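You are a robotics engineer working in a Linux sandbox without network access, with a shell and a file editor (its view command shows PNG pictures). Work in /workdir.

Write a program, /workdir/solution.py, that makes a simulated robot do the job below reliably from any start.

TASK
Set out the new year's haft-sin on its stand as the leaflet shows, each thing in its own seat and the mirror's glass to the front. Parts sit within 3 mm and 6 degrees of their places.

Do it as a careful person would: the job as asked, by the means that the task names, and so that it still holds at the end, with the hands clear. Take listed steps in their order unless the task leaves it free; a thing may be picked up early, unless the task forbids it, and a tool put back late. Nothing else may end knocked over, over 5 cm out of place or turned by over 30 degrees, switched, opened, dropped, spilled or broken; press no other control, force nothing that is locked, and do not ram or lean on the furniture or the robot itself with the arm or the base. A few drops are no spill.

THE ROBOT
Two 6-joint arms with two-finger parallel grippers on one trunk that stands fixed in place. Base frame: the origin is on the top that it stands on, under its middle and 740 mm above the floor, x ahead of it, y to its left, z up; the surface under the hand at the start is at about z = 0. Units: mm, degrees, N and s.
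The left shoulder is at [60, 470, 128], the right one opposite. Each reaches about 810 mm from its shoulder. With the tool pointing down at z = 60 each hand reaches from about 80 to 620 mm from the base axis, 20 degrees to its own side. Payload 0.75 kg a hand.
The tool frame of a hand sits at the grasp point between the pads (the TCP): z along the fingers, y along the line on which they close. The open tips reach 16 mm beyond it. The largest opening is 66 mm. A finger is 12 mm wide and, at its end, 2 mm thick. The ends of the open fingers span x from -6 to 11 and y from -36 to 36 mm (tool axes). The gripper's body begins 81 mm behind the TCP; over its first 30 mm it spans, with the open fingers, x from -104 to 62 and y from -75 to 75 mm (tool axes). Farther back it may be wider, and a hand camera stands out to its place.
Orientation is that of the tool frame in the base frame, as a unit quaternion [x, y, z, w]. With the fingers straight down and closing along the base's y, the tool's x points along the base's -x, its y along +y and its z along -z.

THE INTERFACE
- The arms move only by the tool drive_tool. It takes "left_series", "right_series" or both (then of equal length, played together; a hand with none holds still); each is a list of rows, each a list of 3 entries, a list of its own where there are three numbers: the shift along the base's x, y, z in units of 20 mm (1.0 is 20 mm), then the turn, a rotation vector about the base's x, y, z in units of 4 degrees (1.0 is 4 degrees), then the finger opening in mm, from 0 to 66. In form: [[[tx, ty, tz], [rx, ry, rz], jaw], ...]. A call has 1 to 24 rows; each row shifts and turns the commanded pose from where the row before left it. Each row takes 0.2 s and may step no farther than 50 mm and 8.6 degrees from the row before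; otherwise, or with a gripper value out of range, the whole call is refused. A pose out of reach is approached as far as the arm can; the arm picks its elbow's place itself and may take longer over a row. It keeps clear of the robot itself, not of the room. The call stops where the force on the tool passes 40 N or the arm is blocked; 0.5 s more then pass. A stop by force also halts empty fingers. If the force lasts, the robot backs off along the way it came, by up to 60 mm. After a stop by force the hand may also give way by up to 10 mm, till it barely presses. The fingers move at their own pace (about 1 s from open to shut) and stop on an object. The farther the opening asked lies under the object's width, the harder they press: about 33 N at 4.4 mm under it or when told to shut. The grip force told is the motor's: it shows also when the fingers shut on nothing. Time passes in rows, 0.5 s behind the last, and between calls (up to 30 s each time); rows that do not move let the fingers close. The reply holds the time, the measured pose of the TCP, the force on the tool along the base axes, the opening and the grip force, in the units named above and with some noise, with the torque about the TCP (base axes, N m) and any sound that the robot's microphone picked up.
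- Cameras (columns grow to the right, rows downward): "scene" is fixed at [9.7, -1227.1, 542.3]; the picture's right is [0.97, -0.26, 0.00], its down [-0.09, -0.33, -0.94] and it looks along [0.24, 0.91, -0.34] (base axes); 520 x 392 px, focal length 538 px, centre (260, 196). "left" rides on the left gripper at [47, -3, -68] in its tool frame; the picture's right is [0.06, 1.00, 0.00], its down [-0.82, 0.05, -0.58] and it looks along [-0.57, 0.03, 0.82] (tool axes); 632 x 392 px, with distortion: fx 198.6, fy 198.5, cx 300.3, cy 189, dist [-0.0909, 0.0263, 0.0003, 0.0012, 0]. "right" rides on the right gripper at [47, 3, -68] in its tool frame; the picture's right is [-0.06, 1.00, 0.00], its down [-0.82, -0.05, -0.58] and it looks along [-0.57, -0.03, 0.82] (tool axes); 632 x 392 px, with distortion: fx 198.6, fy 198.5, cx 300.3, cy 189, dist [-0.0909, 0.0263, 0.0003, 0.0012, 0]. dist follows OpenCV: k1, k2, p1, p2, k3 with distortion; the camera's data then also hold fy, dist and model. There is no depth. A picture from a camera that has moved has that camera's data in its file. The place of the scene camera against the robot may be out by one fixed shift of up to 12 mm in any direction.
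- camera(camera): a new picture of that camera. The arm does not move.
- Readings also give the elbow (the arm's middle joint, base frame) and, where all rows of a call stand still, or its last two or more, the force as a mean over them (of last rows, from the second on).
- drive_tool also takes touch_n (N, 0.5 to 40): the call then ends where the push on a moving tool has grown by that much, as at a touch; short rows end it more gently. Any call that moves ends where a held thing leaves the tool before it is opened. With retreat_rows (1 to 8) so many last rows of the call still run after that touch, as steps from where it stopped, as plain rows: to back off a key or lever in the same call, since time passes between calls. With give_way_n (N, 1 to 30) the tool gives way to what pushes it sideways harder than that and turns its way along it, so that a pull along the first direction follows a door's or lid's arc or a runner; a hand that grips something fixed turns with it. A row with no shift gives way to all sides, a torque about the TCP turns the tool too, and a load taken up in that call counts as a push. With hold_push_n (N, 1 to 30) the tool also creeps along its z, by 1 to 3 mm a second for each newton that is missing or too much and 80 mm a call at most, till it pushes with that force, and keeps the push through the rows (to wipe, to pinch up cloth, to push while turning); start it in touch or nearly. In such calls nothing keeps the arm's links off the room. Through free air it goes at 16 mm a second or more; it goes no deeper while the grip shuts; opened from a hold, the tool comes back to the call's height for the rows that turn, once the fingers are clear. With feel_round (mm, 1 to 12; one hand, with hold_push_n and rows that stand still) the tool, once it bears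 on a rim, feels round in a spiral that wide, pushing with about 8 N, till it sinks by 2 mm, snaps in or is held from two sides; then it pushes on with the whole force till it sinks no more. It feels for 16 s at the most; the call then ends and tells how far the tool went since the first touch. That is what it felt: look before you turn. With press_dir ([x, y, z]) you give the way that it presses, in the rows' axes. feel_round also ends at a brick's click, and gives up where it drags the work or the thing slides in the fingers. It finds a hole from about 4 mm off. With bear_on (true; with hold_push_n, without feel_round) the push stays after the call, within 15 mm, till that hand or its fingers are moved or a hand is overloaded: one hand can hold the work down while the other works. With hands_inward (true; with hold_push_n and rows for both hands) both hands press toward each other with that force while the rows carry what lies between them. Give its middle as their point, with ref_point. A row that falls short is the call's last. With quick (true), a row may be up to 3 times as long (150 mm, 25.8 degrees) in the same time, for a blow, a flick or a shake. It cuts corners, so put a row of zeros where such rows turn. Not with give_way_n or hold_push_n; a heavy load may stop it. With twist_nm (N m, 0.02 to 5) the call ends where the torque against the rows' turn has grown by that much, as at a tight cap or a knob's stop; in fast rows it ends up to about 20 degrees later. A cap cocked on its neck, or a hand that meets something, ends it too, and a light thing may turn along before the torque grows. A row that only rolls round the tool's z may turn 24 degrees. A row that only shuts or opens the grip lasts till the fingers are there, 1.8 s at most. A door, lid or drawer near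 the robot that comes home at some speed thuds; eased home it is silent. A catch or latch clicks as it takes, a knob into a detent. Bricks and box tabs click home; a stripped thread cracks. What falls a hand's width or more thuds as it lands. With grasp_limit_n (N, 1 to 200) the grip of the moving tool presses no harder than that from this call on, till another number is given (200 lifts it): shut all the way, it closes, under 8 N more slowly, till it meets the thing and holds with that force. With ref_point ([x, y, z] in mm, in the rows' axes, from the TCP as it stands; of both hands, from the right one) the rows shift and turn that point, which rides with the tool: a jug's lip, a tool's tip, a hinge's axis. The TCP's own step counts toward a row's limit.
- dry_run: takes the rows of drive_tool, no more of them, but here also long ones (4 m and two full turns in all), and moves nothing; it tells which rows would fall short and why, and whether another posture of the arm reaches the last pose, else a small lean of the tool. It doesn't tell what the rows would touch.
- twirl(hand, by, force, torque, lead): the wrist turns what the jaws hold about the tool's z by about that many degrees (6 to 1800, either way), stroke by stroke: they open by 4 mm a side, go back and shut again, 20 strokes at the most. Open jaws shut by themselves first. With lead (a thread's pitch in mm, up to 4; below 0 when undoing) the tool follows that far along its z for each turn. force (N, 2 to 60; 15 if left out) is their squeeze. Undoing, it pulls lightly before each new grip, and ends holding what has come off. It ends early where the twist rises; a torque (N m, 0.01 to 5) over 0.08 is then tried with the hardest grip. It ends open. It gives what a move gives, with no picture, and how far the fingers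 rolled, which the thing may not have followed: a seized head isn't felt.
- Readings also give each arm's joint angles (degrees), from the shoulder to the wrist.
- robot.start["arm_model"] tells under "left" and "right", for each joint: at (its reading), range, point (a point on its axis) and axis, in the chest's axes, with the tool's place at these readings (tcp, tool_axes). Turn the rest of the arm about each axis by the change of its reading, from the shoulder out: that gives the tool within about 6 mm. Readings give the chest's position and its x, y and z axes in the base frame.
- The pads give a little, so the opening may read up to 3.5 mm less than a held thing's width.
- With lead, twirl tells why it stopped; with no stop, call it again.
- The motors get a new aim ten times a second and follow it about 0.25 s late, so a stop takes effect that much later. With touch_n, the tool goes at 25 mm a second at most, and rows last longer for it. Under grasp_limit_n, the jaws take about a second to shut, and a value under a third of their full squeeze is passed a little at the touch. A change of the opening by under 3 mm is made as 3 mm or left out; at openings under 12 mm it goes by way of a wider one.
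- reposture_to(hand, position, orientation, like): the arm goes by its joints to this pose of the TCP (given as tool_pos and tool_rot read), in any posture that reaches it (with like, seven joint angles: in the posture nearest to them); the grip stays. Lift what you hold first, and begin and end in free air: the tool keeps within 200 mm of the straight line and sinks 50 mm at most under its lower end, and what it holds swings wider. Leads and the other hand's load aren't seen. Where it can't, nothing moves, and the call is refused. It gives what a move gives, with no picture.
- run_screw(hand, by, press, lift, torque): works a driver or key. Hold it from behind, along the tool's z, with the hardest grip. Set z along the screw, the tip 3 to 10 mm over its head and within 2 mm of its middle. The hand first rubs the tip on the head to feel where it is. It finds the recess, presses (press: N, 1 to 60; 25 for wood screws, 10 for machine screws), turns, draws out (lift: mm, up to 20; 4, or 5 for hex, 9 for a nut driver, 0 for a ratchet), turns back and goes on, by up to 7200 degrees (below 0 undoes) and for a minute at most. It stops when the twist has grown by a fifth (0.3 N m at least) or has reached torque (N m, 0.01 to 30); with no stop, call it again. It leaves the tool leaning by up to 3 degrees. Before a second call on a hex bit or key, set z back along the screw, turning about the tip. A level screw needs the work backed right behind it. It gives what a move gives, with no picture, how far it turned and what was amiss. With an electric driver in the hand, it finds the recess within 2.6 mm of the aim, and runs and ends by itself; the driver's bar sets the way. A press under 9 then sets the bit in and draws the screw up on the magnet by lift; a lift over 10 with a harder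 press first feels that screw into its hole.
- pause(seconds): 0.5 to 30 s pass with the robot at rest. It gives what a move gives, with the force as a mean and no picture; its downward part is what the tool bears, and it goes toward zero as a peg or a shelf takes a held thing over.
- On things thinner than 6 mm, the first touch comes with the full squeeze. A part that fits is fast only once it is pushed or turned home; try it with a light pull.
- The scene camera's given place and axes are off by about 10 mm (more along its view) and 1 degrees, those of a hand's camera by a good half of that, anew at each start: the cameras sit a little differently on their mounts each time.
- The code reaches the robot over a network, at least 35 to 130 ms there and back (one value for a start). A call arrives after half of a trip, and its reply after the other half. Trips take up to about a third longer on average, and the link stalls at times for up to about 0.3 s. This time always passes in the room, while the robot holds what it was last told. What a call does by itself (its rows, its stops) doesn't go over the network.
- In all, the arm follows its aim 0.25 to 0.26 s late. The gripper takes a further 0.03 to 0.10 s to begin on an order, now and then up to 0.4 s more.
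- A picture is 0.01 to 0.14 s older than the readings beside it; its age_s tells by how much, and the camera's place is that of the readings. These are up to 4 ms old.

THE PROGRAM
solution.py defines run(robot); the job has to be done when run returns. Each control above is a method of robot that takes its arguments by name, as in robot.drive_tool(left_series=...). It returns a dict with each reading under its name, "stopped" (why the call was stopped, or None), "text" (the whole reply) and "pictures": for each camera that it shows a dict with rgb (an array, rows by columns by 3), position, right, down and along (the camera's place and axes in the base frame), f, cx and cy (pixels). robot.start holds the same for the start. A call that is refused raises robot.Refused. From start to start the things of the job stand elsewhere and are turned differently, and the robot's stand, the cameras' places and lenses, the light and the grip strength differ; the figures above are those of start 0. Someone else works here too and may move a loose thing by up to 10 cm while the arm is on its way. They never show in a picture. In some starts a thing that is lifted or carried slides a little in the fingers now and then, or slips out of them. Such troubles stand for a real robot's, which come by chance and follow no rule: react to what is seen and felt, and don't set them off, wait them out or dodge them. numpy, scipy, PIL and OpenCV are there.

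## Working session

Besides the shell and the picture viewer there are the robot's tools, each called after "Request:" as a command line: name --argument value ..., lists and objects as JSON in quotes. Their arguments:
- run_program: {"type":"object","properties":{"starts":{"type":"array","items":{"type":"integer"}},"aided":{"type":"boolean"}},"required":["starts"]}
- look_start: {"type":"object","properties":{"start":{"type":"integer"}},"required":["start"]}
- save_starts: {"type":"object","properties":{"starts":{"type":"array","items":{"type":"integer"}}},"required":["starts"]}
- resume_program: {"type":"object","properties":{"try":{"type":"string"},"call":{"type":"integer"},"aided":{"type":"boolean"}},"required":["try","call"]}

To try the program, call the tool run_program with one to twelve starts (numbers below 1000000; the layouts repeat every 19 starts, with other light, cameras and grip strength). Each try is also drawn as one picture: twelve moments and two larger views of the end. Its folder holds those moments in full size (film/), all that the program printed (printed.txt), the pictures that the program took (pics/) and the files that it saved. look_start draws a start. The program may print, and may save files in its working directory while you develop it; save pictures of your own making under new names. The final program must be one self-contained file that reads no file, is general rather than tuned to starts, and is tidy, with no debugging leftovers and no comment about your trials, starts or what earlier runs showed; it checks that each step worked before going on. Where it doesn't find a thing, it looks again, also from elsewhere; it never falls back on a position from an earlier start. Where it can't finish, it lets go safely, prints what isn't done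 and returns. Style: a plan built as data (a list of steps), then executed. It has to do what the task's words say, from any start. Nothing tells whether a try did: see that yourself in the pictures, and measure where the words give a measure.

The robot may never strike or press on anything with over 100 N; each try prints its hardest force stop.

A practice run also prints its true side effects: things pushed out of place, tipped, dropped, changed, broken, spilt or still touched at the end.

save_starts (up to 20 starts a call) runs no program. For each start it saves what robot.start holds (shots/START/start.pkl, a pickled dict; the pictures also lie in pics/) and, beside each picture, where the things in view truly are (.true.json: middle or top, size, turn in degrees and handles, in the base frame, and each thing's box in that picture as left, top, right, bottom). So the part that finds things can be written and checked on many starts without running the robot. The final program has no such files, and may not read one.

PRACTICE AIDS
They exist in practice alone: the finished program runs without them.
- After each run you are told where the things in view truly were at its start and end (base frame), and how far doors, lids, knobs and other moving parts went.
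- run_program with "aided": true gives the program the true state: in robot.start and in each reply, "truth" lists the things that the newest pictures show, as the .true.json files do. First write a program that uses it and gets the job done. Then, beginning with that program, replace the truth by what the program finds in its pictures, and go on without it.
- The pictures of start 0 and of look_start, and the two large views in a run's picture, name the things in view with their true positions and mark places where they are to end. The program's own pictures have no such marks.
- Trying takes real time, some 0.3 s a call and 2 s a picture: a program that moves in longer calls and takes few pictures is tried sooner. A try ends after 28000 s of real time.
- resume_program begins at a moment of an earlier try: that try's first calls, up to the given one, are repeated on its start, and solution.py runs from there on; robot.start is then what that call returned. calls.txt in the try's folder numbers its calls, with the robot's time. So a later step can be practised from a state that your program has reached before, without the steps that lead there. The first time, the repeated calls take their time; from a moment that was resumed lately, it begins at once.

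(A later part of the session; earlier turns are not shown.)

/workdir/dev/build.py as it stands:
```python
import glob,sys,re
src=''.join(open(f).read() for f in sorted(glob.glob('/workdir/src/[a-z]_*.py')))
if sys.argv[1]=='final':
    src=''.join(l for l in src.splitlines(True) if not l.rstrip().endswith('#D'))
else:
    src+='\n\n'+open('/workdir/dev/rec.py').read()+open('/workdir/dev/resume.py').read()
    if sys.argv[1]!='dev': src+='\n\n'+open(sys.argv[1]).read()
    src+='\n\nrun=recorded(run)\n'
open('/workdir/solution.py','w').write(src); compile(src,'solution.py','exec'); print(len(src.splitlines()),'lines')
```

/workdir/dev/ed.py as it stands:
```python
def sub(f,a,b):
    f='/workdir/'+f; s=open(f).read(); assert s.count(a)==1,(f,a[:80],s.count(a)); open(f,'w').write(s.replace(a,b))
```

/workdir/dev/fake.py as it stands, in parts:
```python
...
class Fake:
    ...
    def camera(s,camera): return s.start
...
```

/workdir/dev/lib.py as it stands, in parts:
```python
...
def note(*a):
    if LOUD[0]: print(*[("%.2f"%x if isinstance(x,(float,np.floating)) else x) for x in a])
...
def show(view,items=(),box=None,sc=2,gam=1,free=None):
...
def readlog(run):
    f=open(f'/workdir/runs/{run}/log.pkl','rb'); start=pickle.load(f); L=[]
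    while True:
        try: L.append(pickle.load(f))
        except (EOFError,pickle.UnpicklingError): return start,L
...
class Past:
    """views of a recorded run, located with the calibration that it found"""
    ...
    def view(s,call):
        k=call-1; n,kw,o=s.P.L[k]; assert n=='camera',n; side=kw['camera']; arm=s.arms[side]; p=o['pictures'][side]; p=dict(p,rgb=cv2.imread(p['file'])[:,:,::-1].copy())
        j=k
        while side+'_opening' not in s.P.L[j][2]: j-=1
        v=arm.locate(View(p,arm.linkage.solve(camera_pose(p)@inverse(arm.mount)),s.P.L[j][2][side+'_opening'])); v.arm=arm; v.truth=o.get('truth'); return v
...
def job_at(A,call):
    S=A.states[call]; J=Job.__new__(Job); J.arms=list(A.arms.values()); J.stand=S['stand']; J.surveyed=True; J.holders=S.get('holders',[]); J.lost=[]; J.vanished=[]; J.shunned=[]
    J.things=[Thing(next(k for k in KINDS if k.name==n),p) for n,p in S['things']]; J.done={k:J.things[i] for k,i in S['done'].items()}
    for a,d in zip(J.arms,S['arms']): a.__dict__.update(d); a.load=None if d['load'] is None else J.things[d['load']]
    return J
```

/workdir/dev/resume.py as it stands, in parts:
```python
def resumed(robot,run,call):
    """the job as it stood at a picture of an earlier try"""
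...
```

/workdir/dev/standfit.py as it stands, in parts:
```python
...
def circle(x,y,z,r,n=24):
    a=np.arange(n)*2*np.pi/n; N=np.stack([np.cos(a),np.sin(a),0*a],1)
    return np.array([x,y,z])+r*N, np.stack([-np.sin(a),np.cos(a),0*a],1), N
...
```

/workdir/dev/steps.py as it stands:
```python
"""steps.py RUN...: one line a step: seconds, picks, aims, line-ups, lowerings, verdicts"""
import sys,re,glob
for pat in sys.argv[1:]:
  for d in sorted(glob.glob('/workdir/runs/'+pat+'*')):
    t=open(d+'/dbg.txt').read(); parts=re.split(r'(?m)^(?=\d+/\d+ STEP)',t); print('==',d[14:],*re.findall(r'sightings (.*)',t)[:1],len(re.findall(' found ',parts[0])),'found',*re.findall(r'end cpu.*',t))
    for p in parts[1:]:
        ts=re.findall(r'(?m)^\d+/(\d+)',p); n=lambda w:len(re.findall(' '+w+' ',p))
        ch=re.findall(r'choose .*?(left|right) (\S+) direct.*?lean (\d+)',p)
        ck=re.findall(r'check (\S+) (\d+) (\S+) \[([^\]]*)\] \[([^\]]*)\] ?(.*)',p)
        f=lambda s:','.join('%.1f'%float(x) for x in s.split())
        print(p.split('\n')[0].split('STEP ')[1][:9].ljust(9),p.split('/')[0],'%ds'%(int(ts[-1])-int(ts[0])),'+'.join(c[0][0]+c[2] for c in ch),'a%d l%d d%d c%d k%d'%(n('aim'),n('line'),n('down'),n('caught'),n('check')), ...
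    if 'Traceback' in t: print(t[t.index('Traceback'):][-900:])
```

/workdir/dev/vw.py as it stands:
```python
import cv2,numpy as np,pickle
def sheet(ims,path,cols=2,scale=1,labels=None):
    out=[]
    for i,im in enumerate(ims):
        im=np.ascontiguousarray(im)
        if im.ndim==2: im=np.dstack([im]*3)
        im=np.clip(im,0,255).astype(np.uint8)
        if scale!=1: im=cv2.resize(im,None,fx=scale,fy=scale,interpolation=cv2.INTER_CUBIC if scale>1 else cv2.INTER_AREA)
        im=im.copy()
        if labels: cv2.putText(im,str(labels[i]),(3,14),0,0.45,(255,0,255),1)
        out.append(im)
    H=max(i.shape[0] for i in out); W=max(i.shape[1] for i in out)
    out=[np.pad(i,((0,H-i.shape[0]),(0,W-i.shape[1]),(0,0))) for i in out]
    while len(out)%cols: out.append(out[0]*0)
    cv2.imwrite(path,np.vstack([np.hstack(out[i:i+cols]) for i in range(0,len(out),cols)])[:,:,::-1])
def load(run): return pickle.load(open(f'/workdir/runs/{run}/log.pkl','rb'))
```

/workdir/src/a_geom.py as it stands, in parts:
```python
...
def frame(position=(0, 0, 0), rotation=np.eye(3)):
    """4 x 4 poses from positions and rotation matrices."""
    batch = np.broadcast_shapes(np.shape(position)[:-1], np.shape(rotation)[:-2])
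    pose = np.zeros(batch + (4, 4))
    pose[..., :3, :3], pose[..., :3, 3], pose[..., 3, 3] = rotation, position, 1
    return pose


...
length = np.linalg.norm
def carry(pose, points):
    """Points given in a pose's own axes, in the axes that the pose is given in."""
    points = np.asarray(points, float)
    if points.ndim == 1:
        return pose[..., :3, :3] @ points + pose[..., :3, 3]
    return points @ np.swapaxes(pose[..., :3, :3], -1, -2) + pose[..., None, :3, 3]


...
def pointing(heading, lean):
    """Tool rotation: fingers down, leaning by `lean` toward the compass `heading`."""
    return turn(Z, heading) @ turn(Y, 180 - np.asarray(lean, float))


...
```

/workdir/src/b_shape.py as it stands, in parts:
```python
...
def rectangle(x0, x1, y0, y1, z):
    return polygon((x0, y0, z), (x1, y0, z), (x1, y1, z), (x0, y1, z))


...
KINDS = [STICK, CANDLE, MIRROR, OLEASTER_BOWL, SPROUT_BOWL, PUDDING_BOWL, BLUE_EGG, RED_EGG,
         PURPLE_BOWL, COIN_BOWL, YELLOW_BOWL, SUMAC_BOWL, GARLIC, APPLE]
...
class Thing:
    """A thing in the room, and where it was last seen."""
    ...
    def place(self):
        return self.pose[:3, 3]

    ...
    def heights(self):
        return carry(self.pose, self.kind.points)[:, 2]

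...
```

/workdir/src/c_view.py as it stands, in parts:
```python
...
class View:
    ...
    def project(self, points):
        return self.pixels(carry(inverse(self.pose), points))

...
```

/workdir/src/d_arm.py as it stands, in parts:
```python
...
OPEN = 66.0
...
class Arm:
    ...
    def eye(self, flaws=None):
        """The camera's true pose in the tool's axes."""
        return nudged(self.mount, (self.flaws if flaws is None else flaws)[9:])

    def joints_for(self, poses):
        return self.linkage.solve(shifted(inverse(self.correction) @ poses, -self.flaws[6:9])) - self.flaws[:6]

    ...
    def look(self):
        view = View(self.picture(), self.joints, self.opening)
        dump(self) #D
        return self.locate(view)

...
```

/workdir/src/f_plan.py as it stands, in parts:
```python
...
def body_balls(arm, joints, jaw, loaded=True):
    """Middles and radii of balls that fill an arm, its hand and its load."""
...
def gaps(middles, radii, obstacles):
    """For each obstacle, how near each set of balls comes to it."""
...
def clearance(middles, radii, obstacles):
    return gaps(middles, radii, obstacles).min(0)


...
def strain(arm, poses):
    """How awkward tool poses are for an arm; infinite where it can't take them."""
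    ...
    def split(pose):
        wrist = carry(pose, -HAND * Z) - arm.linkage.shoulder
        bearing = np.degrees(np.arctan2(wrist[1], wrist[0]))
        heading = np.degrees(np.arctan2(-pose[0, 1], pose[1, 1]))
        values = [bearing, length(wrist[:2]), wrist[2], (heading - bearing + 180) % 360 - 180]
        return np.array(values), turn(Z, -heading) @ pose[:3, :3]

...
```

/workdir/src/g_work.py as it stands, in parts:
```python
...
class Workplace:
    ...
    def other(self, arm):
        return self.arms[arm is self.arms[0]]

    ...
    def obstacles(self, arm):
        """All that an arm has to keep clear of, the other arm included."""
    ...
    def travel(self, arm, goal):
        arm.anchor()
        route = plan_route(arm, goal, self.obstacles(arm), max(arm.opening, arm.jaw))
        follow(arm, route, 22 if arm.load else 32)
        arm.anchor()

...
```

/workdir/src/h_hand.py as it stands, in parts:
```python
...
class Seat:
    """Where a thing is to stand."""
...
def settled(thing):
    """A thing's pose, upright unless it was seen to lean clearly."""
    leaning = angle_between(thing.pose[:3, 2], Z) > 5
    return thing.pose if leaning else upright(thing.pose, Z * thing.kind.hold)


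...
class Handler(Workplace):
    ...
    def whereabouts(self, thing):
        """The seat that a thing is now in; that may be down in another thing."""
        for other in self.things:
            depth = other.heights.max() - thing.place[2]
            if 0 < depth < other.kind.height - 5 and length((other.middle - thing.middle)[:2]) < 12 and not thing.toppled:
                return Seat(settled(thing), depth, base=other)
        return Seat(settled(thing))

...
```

```bash
cd /workdir && python - <<'E'
import sys; sys.path.insert(0,'dev')
from lib import *
for k in KINDS:
    t=Thing(k,np.eye(4)); d=t.heights.max()
    print(k.name,round(d,1),k.height,'SELF-MATCH' if 0<d<k.height-5 else '')
E
awk '/STEP oleaster/{f=1} f' runs/034_start41/dbg.txt | grep -v ' line \| route \| stance ' | head -9 | cut -c1-170; python dev/steps.py 034_start40 034_start47 | cut -c1-250
```

```text
candlestick 66.5 67 
candle 85.3 90 
mirror 149.8 150 
oleaster bowl 34.2 42 SELF-MATCH
sprout bowl 60.0 62 
pudding bowl 34.2 34 
blue egg 48.0 48 
red egg 48.0 48 
purple bowl 34.2 34 
coin bowl 34.2 37 
yellow bowl 34.2 34 
sumac bowl 34.2 41 SELF-MATCH
garlic 40.2 40 
apple 42.0 42 
284/466 STEP oleaster bowl True
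284/466 choose oleaster bowl right 12.33 direct True lean 0.00 [332.18 -66.19  15.2 ] [0. 0. 1.]
288/480   watch oleaster bowl 0.99 314 0.86 [ 0.25  0.53  0.34 -0.32 -0.08 -0.45] [ 354.88 -214.91    7.25] T 355,-215,6 t0
289/482   glide [-0.34 -0.77 -0.85 -0.55  0.31  0.05]
290/482   watch oleaster bowl 0.98 364 0.79 [-0.09  0.23 -0.14 -0.07 -0.03 -0.16] [ 354.8  -214.71    7.11] T 355,-215,6 t0
291/483   glide [-0.78 -0.6  -0.88 -0.17 -0.1   0.27]
292/485   shut 40.90 22.20
292/485 TROUBLE the oleaster bowl wasn't gripped
298/497   hunt oleaster bowl 271 0.80 249 195.50 [ 354.55 -214.68   26.71] [ 0.   -0.01  1.  ] T 355,-215,6 t0
== 034_start40 [(13, 6), (12, 6)] 16 found end cpu 156.21
blue egg  78 143s l20+r40+l130 a2 l2 d1 c0 k0 TROUBLE left arm: the blue egg has slipped out TROUBLE the right hand has no room for the blue egg
left cand 122 36s l5 a2 l6 d1 c0 k1 0.87 91/93 [-0.8,0.1,1.1,-0.2,0.8,-0.2] T 412,132,33 t0
right can 146 73s l0+r15 a4 l4 d2 c0 k1 0.86 95/97 [-0.8,-0.5,0.9,-0.5,0.4,-0.1] T 411,-113,33 t0
left cand 187 53s l40 a3 l13 d1 c0 k1 0.95 68/73 [-1.5,1.1,-0.1,0.7,1.8,-0.0] T 412,132,84 t0
right can 220 51s r15 a3 l13 d1 c0 k1 0.97 36/37 [-0.3,-0.4,-2.0,-0.7,0.8,-0.0] T 411,-113,84 t0
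mirror Tr 253 83s r30+r30 a3 l21 d1 c0 k1 0.92 181/181 [-0.2,0.1,-0.4,0.1,0.7,0.2] T 412,10,27 t0 TROUBLE the mirror isn't where it was
oleaster  306 99s r0+r15+r15 a2 l6 d1 c0 k1 1.00 204/204 [-0.8,-0.6,0.6,-0.0,0.1,-0.9] T 332,-67,15 t0 TROUBLE the oleaster bowl wasn't gripped TROUBLE right arm: stopped in row 1 (right hand): the force on the t
sprout bo 356 56s l15 a3 l14 d1 c0 k1 0.86 151/151 [0.1,0.1,0.5,-0.4,-0.1,0.1] T 332,10,15 t0
pudding b 391 49s r20 a2 l4 d1 c0 k1 0.98 219/218 [0.3,0.6,0.8,-0.4,-0.0,0.1] T 333,87,15 t0
blue egg  416 298s l60+r90+l40+l50+r0 a28 l32 d14 c0 k1 0.73 71/71 [0.6,0.4,0.2,-0.8,-0.4,-0.2] T 337,-132,28 t1 TROUBLE the left hand has no room for the blue egg TROUBLE the left hand has no room for the blue egg TROUBLE the blue egg doesn't go int
red egg T 580 42s l0 a2 l2 d1 c0 k1 0.89 84/86 [0.2,-0.2,-0.3,-1.6,0.6,-0.1] T 336,152,28 t1
purple bo 603 39s r0 a2 l4 d1 c0 k1 0.96 250/250 [-1.2,0.5,1.0,-0.4,0.3,0.5] T 261,-104,15 t0
coin bowl 626 44s l20 a2 l2 d1 c0 k1 0.98 234/233 [0.2,-1.2,0.2,-0.1,-0.1,0.1] T 262,-30,15 t0
yellow bo 649 41s l0 a2 l3 d1 c1 k1 0.90 214/215 [1.0,-0.9,0.1,-1.1,-0.2,0.1] T 263,47,15 t0
sumac bow 671 90s l15+l15 a2 l2 d1 c0 k1 1.00 229/230 [-0.2,0.7,0.2,-0.2,-0.1,-1.1] T 262,124,15 t0 TROUBLE the sumac bowl wasn't gripped
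garlic Tr 711 48s r0 a3 l10 d1 c0 k1 0.98 48/48 [-0.7,-1.5,0.9,1.2,-1.0,0.5] T 261,-106,27 t0
apple Tru 740 40s l0 a2 l4 d1 c0 k1 0.87 61/63 [-0.4,0.0,1.2,1.2,0.5,-0.1] T 263,48,27 t0
review    762 57s  a0 l0 d0 c0 k18 0.84 125/127 [0.2,0.7,0.3,0.6,0.2,0.1] T 263,48,27 t0
== 034_start47 [(13, 6), (13, 6)] 16 found end cpu 74.14
sprout bo 78 59s r20 a2 l2 d1 c0 k0
left cand 99 40s l10 a3 l6 d1 c0 k1 0.75 70/77 [-0.8,0.5,2.3,-0.1,0.3,0.1] T 412,82,33 t0
right can 125 85s l20+r0 a4 l9 d2 c0 k1 0.81 74/79 [0.6,-0.1,1.3,0.2,-0.1,-0.2] T 413,-162,33 t0
left cand 172 31s r35 a2 l2 d1 c0 k1 0.98 54/55 [0.6,2.1,-2.6,-0.1,-0.2,0.0] T 411,82,84 t0
right can 191 35s r10 a2 l5 d1 c0 k1 1.00 30/33 [-0.2,-0.2,-2.7,-0.8,1.4,-0.0] T 413,-162,84 t0
mirror Tr 213 62s r20 a2 l7 d1 c1 k1 0.83 158/161 [0.9,0.2,-0.1,0.7,-0.1,-0.4] T 412,-39,27 t0
oleaster  249 196s r0+r130+r50+r5+r10 a3 l5 d1 c0 k0 TROUBLE right arm: the oleaster bowl has slipped out TROUBLE the oleaster bowl lies otherwise than it seemed TROUBLE the oleaster bowl wasn't gripped TROUBLE the oleaster bowl can't be made out in 
```

```bash
cd /workdir && python - <<'E'
import sys; sys.path.insert(0,'dev')
from ed import sub
sub('src/h_hand.py','''        for other in self.things:
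            depth = other.heights.max() - thing.place[2]
            if 0 < depth < other.kind.height - 5 and length((other.middle - thing.middle)[:2]) < 12 and not thing.toppled:
                return Seat(settled(thing), depth, base=other)
''','''        for other in self.things:
            x, y, z = thing.place - other.place
            if np.hypot(x, y) < 12 and z > 5 and not thing.toppled:
                return Seat(settled(thing), other.heights.max() - thing.place[2], base=other)
''')
E
awk '/STEP oleaster/{f=1} f' runs/034_start47/dbg.txt | grep -v ' line \| route \| stance \| glide \| drift ' | cut -c1-175 | head -60
```

```text
249/445 STEP oleaster bowl True
249/445 choose oleaster bowl right 12.20 direct True lean 0.00 [ 334.58 -119.24   15.2 ] [0. 0. 1.]
255/462   watch oleaster bowl 0.98 280 0.88 [-0.09 -0.41 -1.79 -0.36 -0.01 -0.12] [ 305.36 -465.93    0.42] T 306,-463,0 t0
258/466   watch oleaster bowl 0.98 329 0.87 [-0.17  0.05  0.24  0.01  0.03 -1.88] [ 305.18 -465.87    0.66] T 306,-463,0 t0
260/469   shut 52.10 23.90
261/472 TROUBLE right arm: the oleaster bowl has slipped out
268/483   hunt oleaster bowl 195 0.63 74 257.95 [ 317.53 -560.47   15.62] [ 0.05 -0.05 -1.  ] T 317,-554,0 t180
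268/483   hunt oleaster bowl 195 0.63 74 257.95 [ 317.53 -560.47   15.62] [ 0.05 -0.05 -1.  ] T 317,-554,0 t180
268/483 choose oleaster bowl right 31.33 direct False lean 130.00 [  71.01 -108.     29.28] [ 1.    0.   -0.03]
271/499   hunt oleaster bowl 218 0.95 87 278.12 [ 313.53 -555.89   19.13] [ 0.07 -0.09 -0.99] T 317,-554,0 t180
271/499   hunt oleaster bowl 218 0.95 87 278.12 [ 313.53 -555.89   19.13] [ 0.07 -0.09 -0.99] T 317,-554,0 t180
271/499   watch oleaster bowl 0.93 86 276.45 [ 0.    0.05 -0.04 -0.83  0.38 -0.84] [ 312.36 -553.63   39.94] T 317,-554,0 t180
273/504   watch oleaster bowl 0.91 96 341.22 [ 0.15 -0.33  1.26  1.21 -2.01  0.03] [ 311.56 -554.52   41.18] T 317,-554,0 t180
275/507   shut 54.70 23.70
277/510   load 0.51 58 52/86 [ 0.03  0.38 -0.92  0.87 10.91  0.64] [ 4.48  0.38 12.37] T 317,-554,38 t180
282/528   load 0.74 96 46/45 [ 0.25  0.25 -0.92 -0.13  0.25 -0.06] [ 4.74  0.64 11.45] T 91,-109,20 t88
282/528   aim [-3.16  7.03] up 24.53 tilt 0.72 drop 0.00
284/530   load 0.61 78 55/49 [-0.83 -0.64  1.87  0.27 -0.52  0.22] [ 3.91  0.   13.32] T 90,-106,3 t89
284/530   aim [-3.15  0.66] up 6.86 tilt 0.78 drop 0.00
287/533   load 0.64 81 50/49 [ 0.35  0.35 -1.74  0.02  0.24 -0.07] [ 4.26  0.35 11.57] T 87,-105,4 t89
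287/533   aim [1.19 0.03] up 9.88 tilt 1.03 drop 0.00
289/536   load 0.70 78 39/37 [ 0.78  0.14  0.1  -0.14  0.11 -0.07] [ 5.03  0.49 11.68] T 88,-107,-5 t88
289/536   down 0.03 seen [ 0.44  0.49 -1.61] tilt 92.15
292/541 choose oleaster bowl right 12.32 direct False lean 50.00 [ 114. -108.    0.] [0. 0. 1.]
295/552   hunt oleaster bowl 255 0.97 221 189.92 [  51.67 -107.16   19.62] [-0.  0.  1.] T 49,-107,0 t0
295/552   hunt oleaster bowl 253 0.97 222 186.81 [  51.71 -107.15   19.66] [-0. -0.  1.] T 49,-107,0 t0
295/552   watch oleaster bowl 0.96 220 0.80 [-0.1   0.04 -0.16  0.09  0.08 -0.2 ] [  51.58 -107.12   -1.54] T 49,-107,0 t0
295/552 TROUBLE the oleaster bowl lies otherwise than it seemed
295/552 choose oleaster bowl right 12.20 direct True lean 5.00 [ 334.58 -119.24   15.2 ] [0. 0. 1.]
298/564   watch oleaster bowl 0.97 293 0.86 [-0.09  0.22  0.5  -0.05  0.08  0.18] [  51.45 -106.92   -1.04] T 49,-107,0 t0
300/566   watch oleaster bowl 0.98 330 0.85 [-0.16 -0.35  0.39 -0.11  0.02 -0.27] [  51.28 -107.32   -0.66] T 49,-107,0 t0
302/569   shut 41.80 24.10
302/569 TROUBLE the oleaster bowl wasn't gripped
308/581   hunt oleaster bowl 164 0.57 167 122.70 [  51.27 -106.94   18.76] [0.01 0.01 1.  ] T 49,-107,0 t0
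308/581   hunt oleaster bowl 160 0.57 168 123.69 [  51.56 -106.59   18.84] [0.01 0.   1.  ] T 49,-107,0 t0
308/581 choose oleaster bowl right 13.91 direct True lean 10.00 [ 334.58 -119.24   15.2 ] [0. 0. 1.]
311/597   watch oleaster bowl 1.00 291 0.72 [ 0.37 -0.29  0.93  0.38 -0.71 -0.14] [  51.73 -107.2    -1.31] T 49,-107,0 t0
313/599   watch oleaster bowl 1.00 336 0.69 [-0.06 -0.09  0.21  0.03 -0.   -0.87] [  51.67 -107.27   -1.1 ] T 49,-107,0 t0
315/602   shut 48.60 23.60
317/605   load 0.31 88 55/76 [-3.04 -0.68  6.35 -5.91 -8.21 -1.03] [-1.02 -0.68 30.74] T 49,-112,38 t4
320/613   load 0.26 76 47/99 [ 0.81 -0.58 -3.69 10.72  3.17  0.74] [ 1.28 -1.21 23.86] T 335,-117,48 t4
320/613 TROUBLE the oleaster bowl can't be made out in the right hand
323/624   load 0.30 85 53/106 [ -0.07  -1.01  -0.13  -7.3  -12.24  -0.25] [ 0.4  -1.64 27.43] T 49,-108,26 t4
323/624 TROUBLE the oleaster bowl can't be made out in the right hand
325/625   load 0.29 82 52/108 [ -0.1   -1.04  -0.08  -6.95 -12.38  -0.31] [ 0.36 -1.67 27.48] T 48,-108,26 t4
325/625 TROUBLE the oleaster bowl can't be made out in the right hand
327/627   load 0.30 85 54/106 [ -0.01  -1.03  -0.19  -7.5  -12.23  -0.36] [ 0.45 -1.66 27.37] T 47,-108,25 t4
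327/627 TROUBLE the oleaster bowl can't be made out in the right hand
328/627   load 0.28 79 52/91 [ -1.32  -0.67   1.65  -5.78 -14.39  -0.21] [-0.86 -1.3  29.21] T 47,-108,25 t4
328/627 TROUBLE the oleaster bowl can't be made out in the right hand
329/627   load 0.29 83 52/108 [ -0.15  -1.05  -0.04  -6.3  -12.73  -0.17] [ 0.32 -1.68 27.52] T 47,-108,25 t4
335/641 end cpu 74.14
```

```bash
cd /workdir && awk '/STEP blue egg False/{f=1} /STEP left cand/{f=0} f' runs/034_start40/dbg.txt | grep -v ' line \| route \| glide \| drift ' | cut -c1-165 | head -24; echo; awk '/STEP blue egg True/{f=1} /STEP red egg/{f=0} f' runs/034_start40/dbg.txt | grep -v ' line \| route \| glide \| drift \| aim ' | cut -c1-165 | awk '/load/{if(p~/shut/||p~/stance/)print; p=$0; next} {print; p=$0}' | head -60
```

```text
78/122 STEP blue egg False
78/122 choose blue egg left 14.02 direct False lean 20.00 [158.   2.   0.] [0. 0. 1.]
80/154   stance [4.2] [49.6  51.62 46.39 -8.22 65.13 28.1 ]
83/162   watch blue egg 0.94 159 0.90 [ 0.15  0.04  0.16 -0.02 -0.32  0.74] [483.34   2.94   7.16] T 486,5,6 t0
83/162   stance [4.11] [49.67 51.75 46.1  -8.48 65.4  28.95]
85/164   watch blue egg 0.92 177 0.86 [ 0.62  0.35  0.66 -0.01  0.03  0.44] [483.94   3.28   7.82] T 486,5,6 t0
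87/168   shut 35.40 23.20
88/170 TROUBLE left arm: the blue egg has slipped out
95/182   hunt blue egg 88 0.51 57 77.16 [508.85 -11.9   26.83] [-0.56  0.47  0.68] T 518,-11,-10 t107
95/182   hunt blue egg 46 0.40 68 25.44 [497.97  -3.2   40.24] [-0.  0.  1.] T 518,-11,-10 t107
95/182   hunt blue egg 46 0.40 68 25.44 [497.97  -3.2   40.24] [-0.  0.  1.] T 518,-11,-10 t107
95/182 choose blue egg right 18.94 direct False lean 40.00 [136.   2.   0.] [0. 0. 1.]
97/205   stance [9.42] [ 49.77  51.47  47.39 -13.94  59.68 117.53]
100/212   hunt blue egg 169 0.91 129 142.04 [516.36 -14.87  19.35] [ 0.86 -0.41 -0.3 ] T 518,-11,-10 t107
100/212   watch blue egg 0.89 127 140.09 [ 0.07  0.2  -0.    0.09  0.02  0.77] [495.72  -5.01  26.68] T 518,-11,-10 t107
100/212   stance [inf] [ 38.12 101.55  10.88 143.12 122.57 103.7 ]
100/212 TROUBLE the right hand has no room for the blue egg
100/212 choose blue egg left 41.25 direct False lean 130.00 [119.04  18.96  19.56] [ 0.71 -0.71 -0.03]
102/227   stance [4.73] [43.99 53.18 46.83  8.25 54.37 27.37]
105/235   hunt blue egg 208 0.89 130 228.83 [516.3  -13.98  23.21] [ 0.86 -0.42 -0.3 ] T 518,-11,-10 t107
105/235   watch blue egg 0.86 127 228.43 [-0.04  0.04  0.08 -0.13 -0.11  0.07] [495.67  -3.89  30.44] T 518,-11,-10 t107
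105/235   stance [4.63] [43.86 52.53 47.42  8.63 54.19 25.81]
107/242   watch blue egg 0.81 113 256.28 [ 0.16 -0.13 -0.22  0.96  0.82 -0.74] [496.02  -3.9   30.61] T 518,-11,-10 t107
110/247   shut 35.60 22.80

416/770 STEP blue egg True
416/770 choose blue egg left 15.28 direct False lean 60.00 [114.  24.   0.] [0. 0. 1.]
418/780   stance [2.52] [70.37 49.43 57.2  22.85 99.95 23.1 ]
421/788   hunt blue egg 177 0.99 147 132.45 [143.16  -3.36  14.78] [ 0.69 -0.67 -0.29] T 145,-4,-16 t107
421/788   watch blue egg 0.99 145 129.85 [-0.01 -0.03 -0.06 -0.26  0.25  0.03] [126.71  12.68  21.63] T 145,-4,-16 t107
421/788   stance [inf] [ 70.49  76.1   11.23  28.54 133.53  39.41]
421/788 TROUBLE the left hand has no room for the blue egg
421/788 choose blue egg right 27.88 direct False lean 90.00 [119.04 -14.96  19.56] [ 0.71  0.71 -0.03]
423/802   stance [1.14] [ 74.71  26.57  93.79  16.69  51.75 110.02]
426/810   hunt blue egg 178 0.86 130 140.80 [142.55  -3.58  16.01] [ 0.67 -0.68 -0.3 ] T 145,-4,-16 t107
426/810   watch blue egg 0.87 131 138.93 [ 0.01 -0.04 -0.01 -0.55  0.33  0.09] [126.42  12.63  23.17] T 145,-4,-16 t107
426/810   stance [1.15] [ 74.1   27.34  92.38  18.01  54.2  109.66]
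428/815   watch blue egg 0.79 140 188.00 [ 0.04  0.15  0.68 -0.28  0.49 -0.72] [126.68  12.98  23.9 ] T 145,-4,-16 t107
430/819   shut 35.60 22.30
432/822   load 0.66 132 113/116 [ 0.92  0.13 -1.4   0.01 -0.51 -0.28] [ 4.88  0.13 10.49] T 145,-4,22 t108
432/822   stance [0.11] [80.95 31.8  82.26  1.1  64.52 36.54]
435/828   load 0.70 139 122/124 [ 0.05 -0.04 -0.08 -0.02 -0.03  0.09] [ 4.93  0.09 10.41] T 137,0,12 t93
440/834   down 1.99 seen [-2.57  1.37 -0.23] tilt 92.08
443/839 choose blue egg left 13.26 direct False lean 40.00 [114.  24.   0.] [0. 0. 1.]
445/847   stance [3.81] [  60.9    27.97  107.41   70.54   54.71 -121.19]
448/857   hunt blue egg 342 0.78 206 372.63 [137.69   7.48  16.58] [ 0.67  0.69 -0.28] T 139,6,-16 t107
448/857   hunt blue egg 364 0.83 218 379.14 [136.02   5.89  15.76] [ 0.66  0.68 -0.32] T 139,6,-16 t107
448/857   watch blue egg 0.83 217 377.37 [-0.03 -0.03 -0.01  0.51  0.62 -0.26] [120.17 -10.44  23.5 ] T 139,6,-16 t107
448/857   stance [inf] [ 68.82  81.31  78.28 140.62 136.28  33.04]
448/857 TROUBLE the left hand has no room for the blue egg
448/857 choose blue egg left 24.23 direct False lean 50.00 [114.  24.   0.] [0. 0. 1.]
448/857   stance [5.54] [  59.52   27.65  114.83   86.48   53.97 -140.93]
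450/875   hunt blue egg 381 0.83 228 393.96 [136.78   6.43  16.19] [ 0.67  0.68 -0.3 ] T 139,6,-16 t107
450/875   hunt blue egg 381 0.83 230 393.41 [136.7    6.32  16.17] [ 0.66  0.68 -0.31] T 139,6,-16 t107
450/875   watch blue egg 0.82 231 396.76 [ 0.14  0.21  0.03 -0.24 -0.66  0.11] [120.85  -9.82  23.48] T 139,6,-16 t107
450/875   stance [5.71] [  59.91   26.69  115.64   86.75   52.18 -142.11]
454/892   watch blue egg 0.80 221 410.60 [ 0.23  0.02 -0.    1.25  0.19 -0.15] [121.06  -9.89  23.23] T 139,6,-16 t107
458/898   shut 35.40 23.00
460/900   load 0.89 148 91/91 [ 0.32 -0.3  -0.71 -0.    0.16 -0.04] [ 4.29 -0.3  11.32] T 140,6,22 t107
460/900   stance [5.11] [ 64.97  18.88 124.39  88.09  39.3   53.32]
465/919   load 0.87 145 111/111 [ 0.02  0.01  0.02 -0.01  0.11 -0.01] [ 4.31 -0.29 11.34] T 118,23,24 t1
470/926   down 7.48 seen [1.35 2.03 7.48] tilt 0.80
477/933   down 7.62 seen [2.23 1.29 7.61] tilt 0.87
484/940   down 7.32 seen [2.71 1.9  7.31] tilt 0.69
492/949   down 7.02 seen [2.46 1.6  7.03] tilt 0.79
493/950 TROUBLE the blue egg doesn't go into its seat
494/953   stance [6.11] [ 66.33  19.79 122.63  96.08  32.33  54.55]
496/955   load 0.85 144 109/108 [ 0.01 -0.01  0.    0.    0.04  0.01] [ 4.29 -0.3  11.31] T 138,2,22 t0
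501/961   down 5.42 seen [2.18 0.2  5.41] tilt 0.62
508/969   down 7.17 seen [ 2.82 -1.78  7.14] tilt 0.70
516/977   down 9.77 seen [3.09 3.68 9.76] tilt 1.16
524/986   down 9.98 seen [2.41 3.48 9.98] tilt 1.32
525/987 TROUBLE the blue egg doesn't go into its seat
526/990   stance [6.07] [ 66.34  19.78 122.63  96.02  32.3   54.65]
528/992   load 0.86 142 108/108 [ 0.03  0.01 -0.02  0.01  0.1  -0.03] [ 4.26 -0.32 11.3 ] T 139,1,24 t1
533/998   down 7.42 seen [2.29 1.02 7.43] tilt 0.75
540/1005   down 5.55 seen [2.92 1.84 5.56] tilt 0.84
547/1013   down 3.69 seen [1.99 1.53 3.69] tilt 0.36
555/1021   down 1.49 seen [ 0.74 -1.41  1.49] tilt 0.10
558/1027 choose blue egg right 1.40 direct True lean 0.00 [ 332.12 -132.74   29.  ] [0. 0. 1.]
560/1034   stance [0.] [82.46 31.4  82.29 -2.44 63.71  2.69]
563/1042   watch blue egg 0.78 101 0.94 [-1.58  0.36  0.12  0.    0.02 -0.22] [134.42   2.36   0.12] T 137,1,0 t0
563/1042   stance [0.] [82.65 31.41 82.25 -2.44 63.75  3.1 ]
565/1044   watch blue egg 0.85 128 0.94 [-0.03 -0.14  0.74  0.01  0.   -0.68] [134.38   2.22   0.86] T 137,1,0 t0
567/1048   shut 35.60 23.00
```

```bash
cd /workdir && python - <<'E'
import sys; sys.path.insert(0,'dev')
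from lib import *
start,L=readlog('034_start40')
for k in list(range(465,471))+[500,501,546,554]:
    n,kw,o=L[k-1]
    if n=='camera': continue
    print(k,n,len(kw.get('left_series',[])),o['left_tool_pos'],o['left_wrist_force'],o['left_joint angles'],o['left_elbow'],[l[:200] for l in o['text'].split('\n') if not re.match(r'(t|left_|right_|chest).*:',l)][:3])
A=Past('034_start40'); J=job_at(A,470); arm=J.arms[0]; print(arm.tool)
m,r=body_balls(arm,arm.joints[None],36); ob=np.array(J.obstacles(arm)); g=gaps(m,r,ob)[:,0]
for i in np.argsort(g)[:4]: print(g[i].round(1),ob[i])
print((m[0,:,2]-r).min(), np.sort(m[0,-30-60:-8-60,2]-r[-30-60:-8-60])[:4])
ims=[show(A.view(470),sc=1)]
sheet(ims,'v/a.png',1)
E
ls runs/034_start40/film | head -20
```

```text
466 drive_tool 9 [125.1, 32.6, 34.6] [0.9, 0.5, 3.1] [65.1, 17.5, 0.0, 124.4, 87.7, 38.9, 53.8] [122.1, 337.0, 396.0] ["left joints allow a turn about the tool's z of: [230.0, -120.0]", 'stops so far: 1, the hardest at 40 N']
468 drive_tool 7 [125.1, 32.6, 33.4] [-4.8, 13.5, 23.5] [65.1, 17.7, 0.0, 124.3, 87.6, 38.9, 54.0] [122.0, 335.9, 396.1] ["left joints allow a turn about the tool's z of: [230.0, -120.0]", 'stops so far: 1, the hardest at 40 N']
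469 drive_tool 5 [125.0, 32.6, 33.2] [-2.9, 4.8, 8.6] [65.1, 17.7, 0.0, 124.3, 87.5, 38.8, 54.2] [122.0, 335.9, 396.1] ["left joints allow a turn about the tool's z of: [230.0, -120.0]", 'stops so far: 1, the hardest at 40 N']
500 drive_tool 5 [143.8, 10.9, 30.9] [-2.8, 5.7, 7.1] [66.6, 19.1, 0.0, 122.2, 94.3, 31.9, 56.2] [121.0, 328.0, 391.8] ["left joints allow a turn about the tool's z of: [230.0, -120.0]", 'stops so far: 1, the hardest at 40 N']
546 drive_tool 5 [145.2, 11.0, 29.1] [-2.3, 6.1, 7.0] [66.9, 19.1, 0.0, 123.0, 98.1, 31.0, 54.5] [121.1, 328.0, 391.9] ["left joints allow a turn about the tool's z of: [230.0, -120.0]", 'stops so far: 1, the hardest at 40 N']
554 drive_tool 5 [142.5, 12.5, 27.0] [-0.9, 3.1, 9.7] [67.1, 19.2, 0.0, 123.2, 98.1, 31.0, 54.4] [119.9, 326.9, 392.1] ["left joints allow a turn about the tool's z of: [230.0, -120.0]", 'stops so far: 1, the hardest at 40 N']
[[ -0.32  -0.87  -0.37 120.54]
 [ -0.56   0.49  -0.67  32.38]
 [  0.77  -0.01  -0.64  31.47]
 [  0.     0.     0.     1.  ]]
1.2 [  333.18     9.26    -0.01  2000.    2000.       0.   -1000.       6.  ]
14.0 [  333.18     9.26    -0.01   108.     168.       0.   -1000.      23.7 ]
48.1 [  -10.     0.     0.     0.     0.    60. -1000.    50.]
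63.0 [  -10.     0.     0.     0.     0.    45. -1000.  1000.]
7.226046999105893 [15.6  42.3  59.06 59.27]
00_0s.png
01_39s.png
02_74s.png
03_154s.png
04_255s.png
05_353s.png
06_489s.png
07_684s.png
08_890s.png
09_1100s.png
10_1291s.png
11_1469s.png
```

```bash
cd /workdir && cat > dev/x_peek.py <<'E'
def run(robot):
    J=resumed(robot,'034_start40',470)
    robot.camera(camera='scene')
    arm=J.arms[1]; L=J.arms[0]; target=carry(L.tool,(-80,0,-100)); note('target',target)
    for pos,head,lean in (((200,-60,120),60,45),((120,-90,110),50,50),((290,-20,130),100,40)):
        pose=frame(pos,pointing(head,lean)); note(pos,strain(arm,pose[None]),clearance(*body_balls(arm,arm.joints_for(pose)[None],OPEN),J.obstacles(arm)))
        try: J.travel(arm,pose); arm.look()
        except Trouble as e: note('T',e)
E
python dev/build.py dev/x_peek.py
```

```text
2125 lines
```

Request:
resume_program --try "034_start40" --call 470 --aided true

```text
start 40: the program ran to its end; ended at 941 s after 7 calls; force stops 1, the hardest at 40 N; side effects: hs blue egg is still touched; hs tray is still touched; picture: runs/035_start40/film.png
truly, at the start (base frame, mm): white sumac bowl middle [146.0, -101.0, 21.0], turned -30.0 degrees; small yellow bowl middle [340.0, 451.0, 17.0], turned 28.0 degrees; blue coin bowl middle [520.0, 318.0, 25.0], turned -43.0 degrees; small purple bowl middle [336.0, -323.0, 23.0], turned -128.0 degrees; pink pudding bowl middle [346.0, -220.0, 23.0], turned -46.0 degrees; teal sprout bowl middle [228.0, 351.0, 37.0], turned 120.0 degrees; green oleaster bowl middle [187.0, -326.0, 23.0], turned -12.0 degrees; small red apple middle [320.0, 308.0, 26.0], turned -6.0 degrees; garlic bulb middle [437.0, -278.0, 26.0], turned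 113.0 degrees; red wooden egg middle [483.0, 459.0, 24.0], turned 30.0 degrees; blue wooden egg middle [486.0, 5.0, 30.0], turned 2.0 degrees; arched mirror middle [505.0, -275.0, 81.0], turned -90.0 degrees; brass candlestick middle [410.0, 342.0, 40.0], turned -8.0 degrees; red candle middle [510.0, -65.0, 49.0], turned -90.0 degrees; brass candlestick middle [489.0, 222.0, 40.0], turned 33.0 degrees; red candle middle [510.0, -135.0, 49.0], turned -90.0 degrees
truly, at the end (base frame, mm): white sumac bowl middle [146.0, -101.0, 21.0], turned -30.0 degrees; small yellow bowl middle [340.0, 451.0, 17.0], turned 28.0 degrees; blue coin bowl middle [520.0, 318.0, 25.0], turned -43.0 degrees; small purple bowl middle [336.0, -323.0, 23.0], turned -128.0 degrees; pink pudding bowl middle [333.0, 86.0, 32.0], turned -79.0 degrees; teal sprout bowl middle [332.0, 10.0, 46.0], turned 108.0 degrees; green oleaster bowl middle [332.0, -67.0, 36.0], turned 68.0 degrees; small red apple middle [320.0, 308.0, 26.0], turned -6.0 degrees; garlic bulb middle [437.0, -278.0, 26.0], turned 113.0 degrees; red wooden egg middle [483.0, 459.0, 24.0], turned 30.0 degrees; blue wooden egg middle [118.0, 21.0, 31.0], turned -78.0 degrees; arched mirror middle [413.0, 10.0, 102.0], turned -90.0 degrees; brass candlestick middle [412.0, -113.0, 67.0], turned -111.0 degrees; red candle middle [412.0, 132.0, 127.0], turned -63.0 degrees; brass candlestick middle [412.0, 132.0, 67.0], turned 30.0 degrees; red candle middle [412.0, -113.0, 127.0], turned -80.0 degrees
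```

```bash
cd /workdir && cat runs/035_start40/dbg.txt | cut -c1-150 | tail -12; ls runs/035_start40/pics | grep png; python - <<'E'
import cv2,glob,numpy as np
fs=sorted(glob.glob('/workdir/runs/035_start40/pics/*.png'))[-4:]
ims=[cv2.imread(f) for f in fs]; print(fs)
ims=[cv2.copyMakeBorder(i,0,0,0,632-i.shape[1],0) for i in ims]
while len(ims)<4: ims.append(ims[0]*0)
cv2.imwrite('/workdir/v/a.png',np.vstack([np.hstack(ims[:2]),np.hstack(ims[2:])]))
E
```

```text
1/0 target [182.86 144.22  34.33]
1/0 (200, -60, 120) [inf] [64.58]
1/0   route right -inf [160.93  67.25]
1/0 T the right arm has no clear way
1/0 (120, -90, 110) [4.39] [44.25]
1/0   route right 28.76 [160.93  44.76] [ 281. -451.  259.] [ 281. -451.  259.] [120. -90. 110.] [120. -90. 110.]
4/933 (290, -20, 130) [1.2] [35.61]
4/933   route right 16.20 [43.71 35.61] [117. -89. 110.] [117. -89. 176.] [290. -20. 176.] [290. -20. 130.]
7/941 end cpu 1.64
520_left.png
521_scene.png
524_right.png
527_right.png
['/workdir/runs/035_start40/pics/520_left.png', '/workdir/runs/035_start40/pics/521_scene.png', '/workdir/runs/035_start40/pics/524_right.png', '/workdir/runs/035_start40/pics/527_right.png']
```

View /workdir/v/a.png

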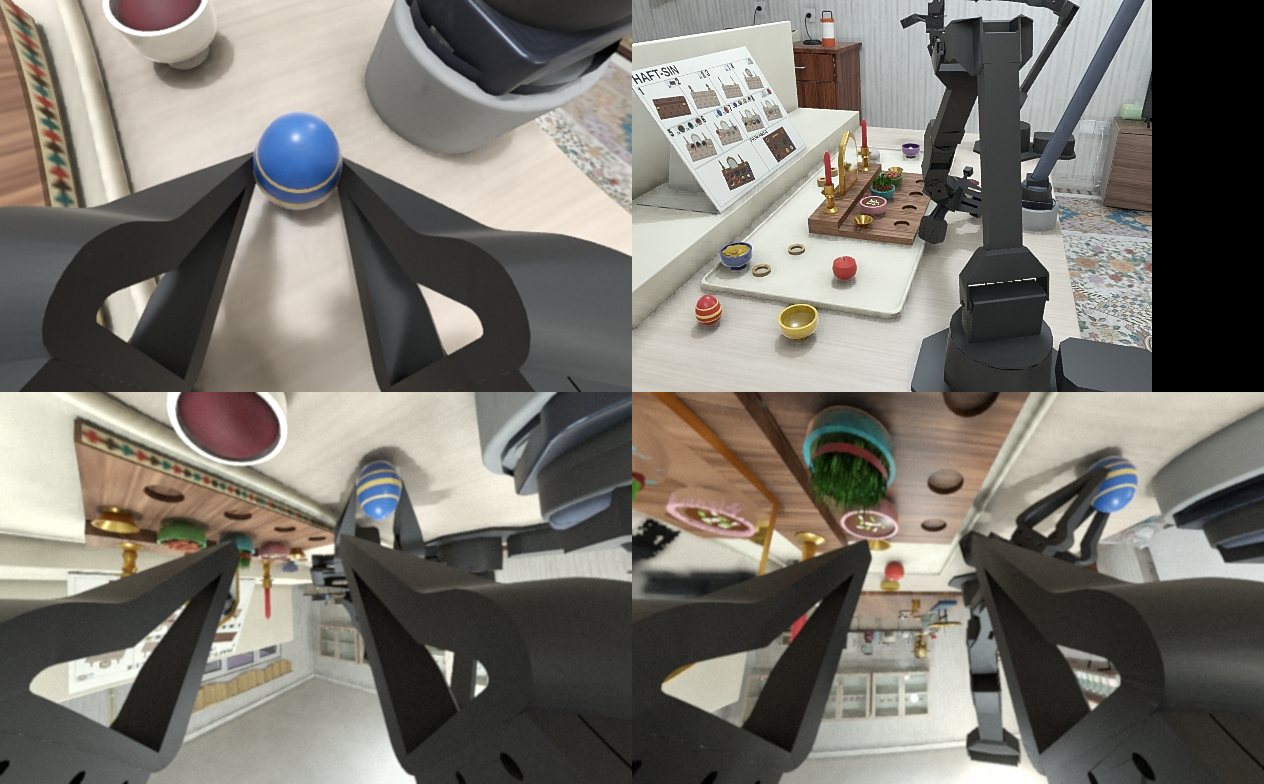

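```bash
cd /workdir && python - <<'E'
import sys; sys.path.insert(0,'dev')
from lib import *
import json
print([ (t['name'],t.get('centre'),t.get('size'),t.get('foot_top_z')) for t in json.load(open('shots/2/pics/000_scene.true.json'))['things'] if 'tray' in t['name'] or 'stand' in t['name']])
s=cv2.imread('runs/035_start40/pics/521_scene.png')[150:270,250:390]; r=cv2.imread('runs/035_start40/pics/527_right.png')[60:200,280:440]
a=cv2.resize(s,None,fx=4.5,fy=4.5,interpolation=cv2.INTER_CUBIC); b=cv2.resize(r,(630,540),interpolation=cv2.INTER_CUBIC)
# tray outline overlays on survey views
A=Past('034_start40'); ims=[]
calls=[k+1 for k,(n,kw,o) in enumerate(A.P.L[:78]) if n=='camera']
for c in (calls[3],calls[7],calls[21]):
    v=A.view(c); im=show(v,sc=1)
    for z,col,(x0,x1,hy) in ((0,(255,0,0),(-131,215,380)),(13,(0,200,0),(-125,209,374))):
        for u in v.project(carry(A.stand,rectangle(x0,x1,-hy,hy,z))):
            if 0<=u[0]<631 and 0<=u[1]<391: cv2.circle(im,(int(u[0]),int(u[1])),1,col,-1)
    ims.append(im[:,:630,::-1])
cv2.imwrite('v/a.png',np.vstack([np.hstack([(255*(a/255)**.6).astype(np.uint8),(255*(b/255)**.7).astype(np.uint8)]),np.hstack(ims[:2])]))
E
```

```text
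[]
```

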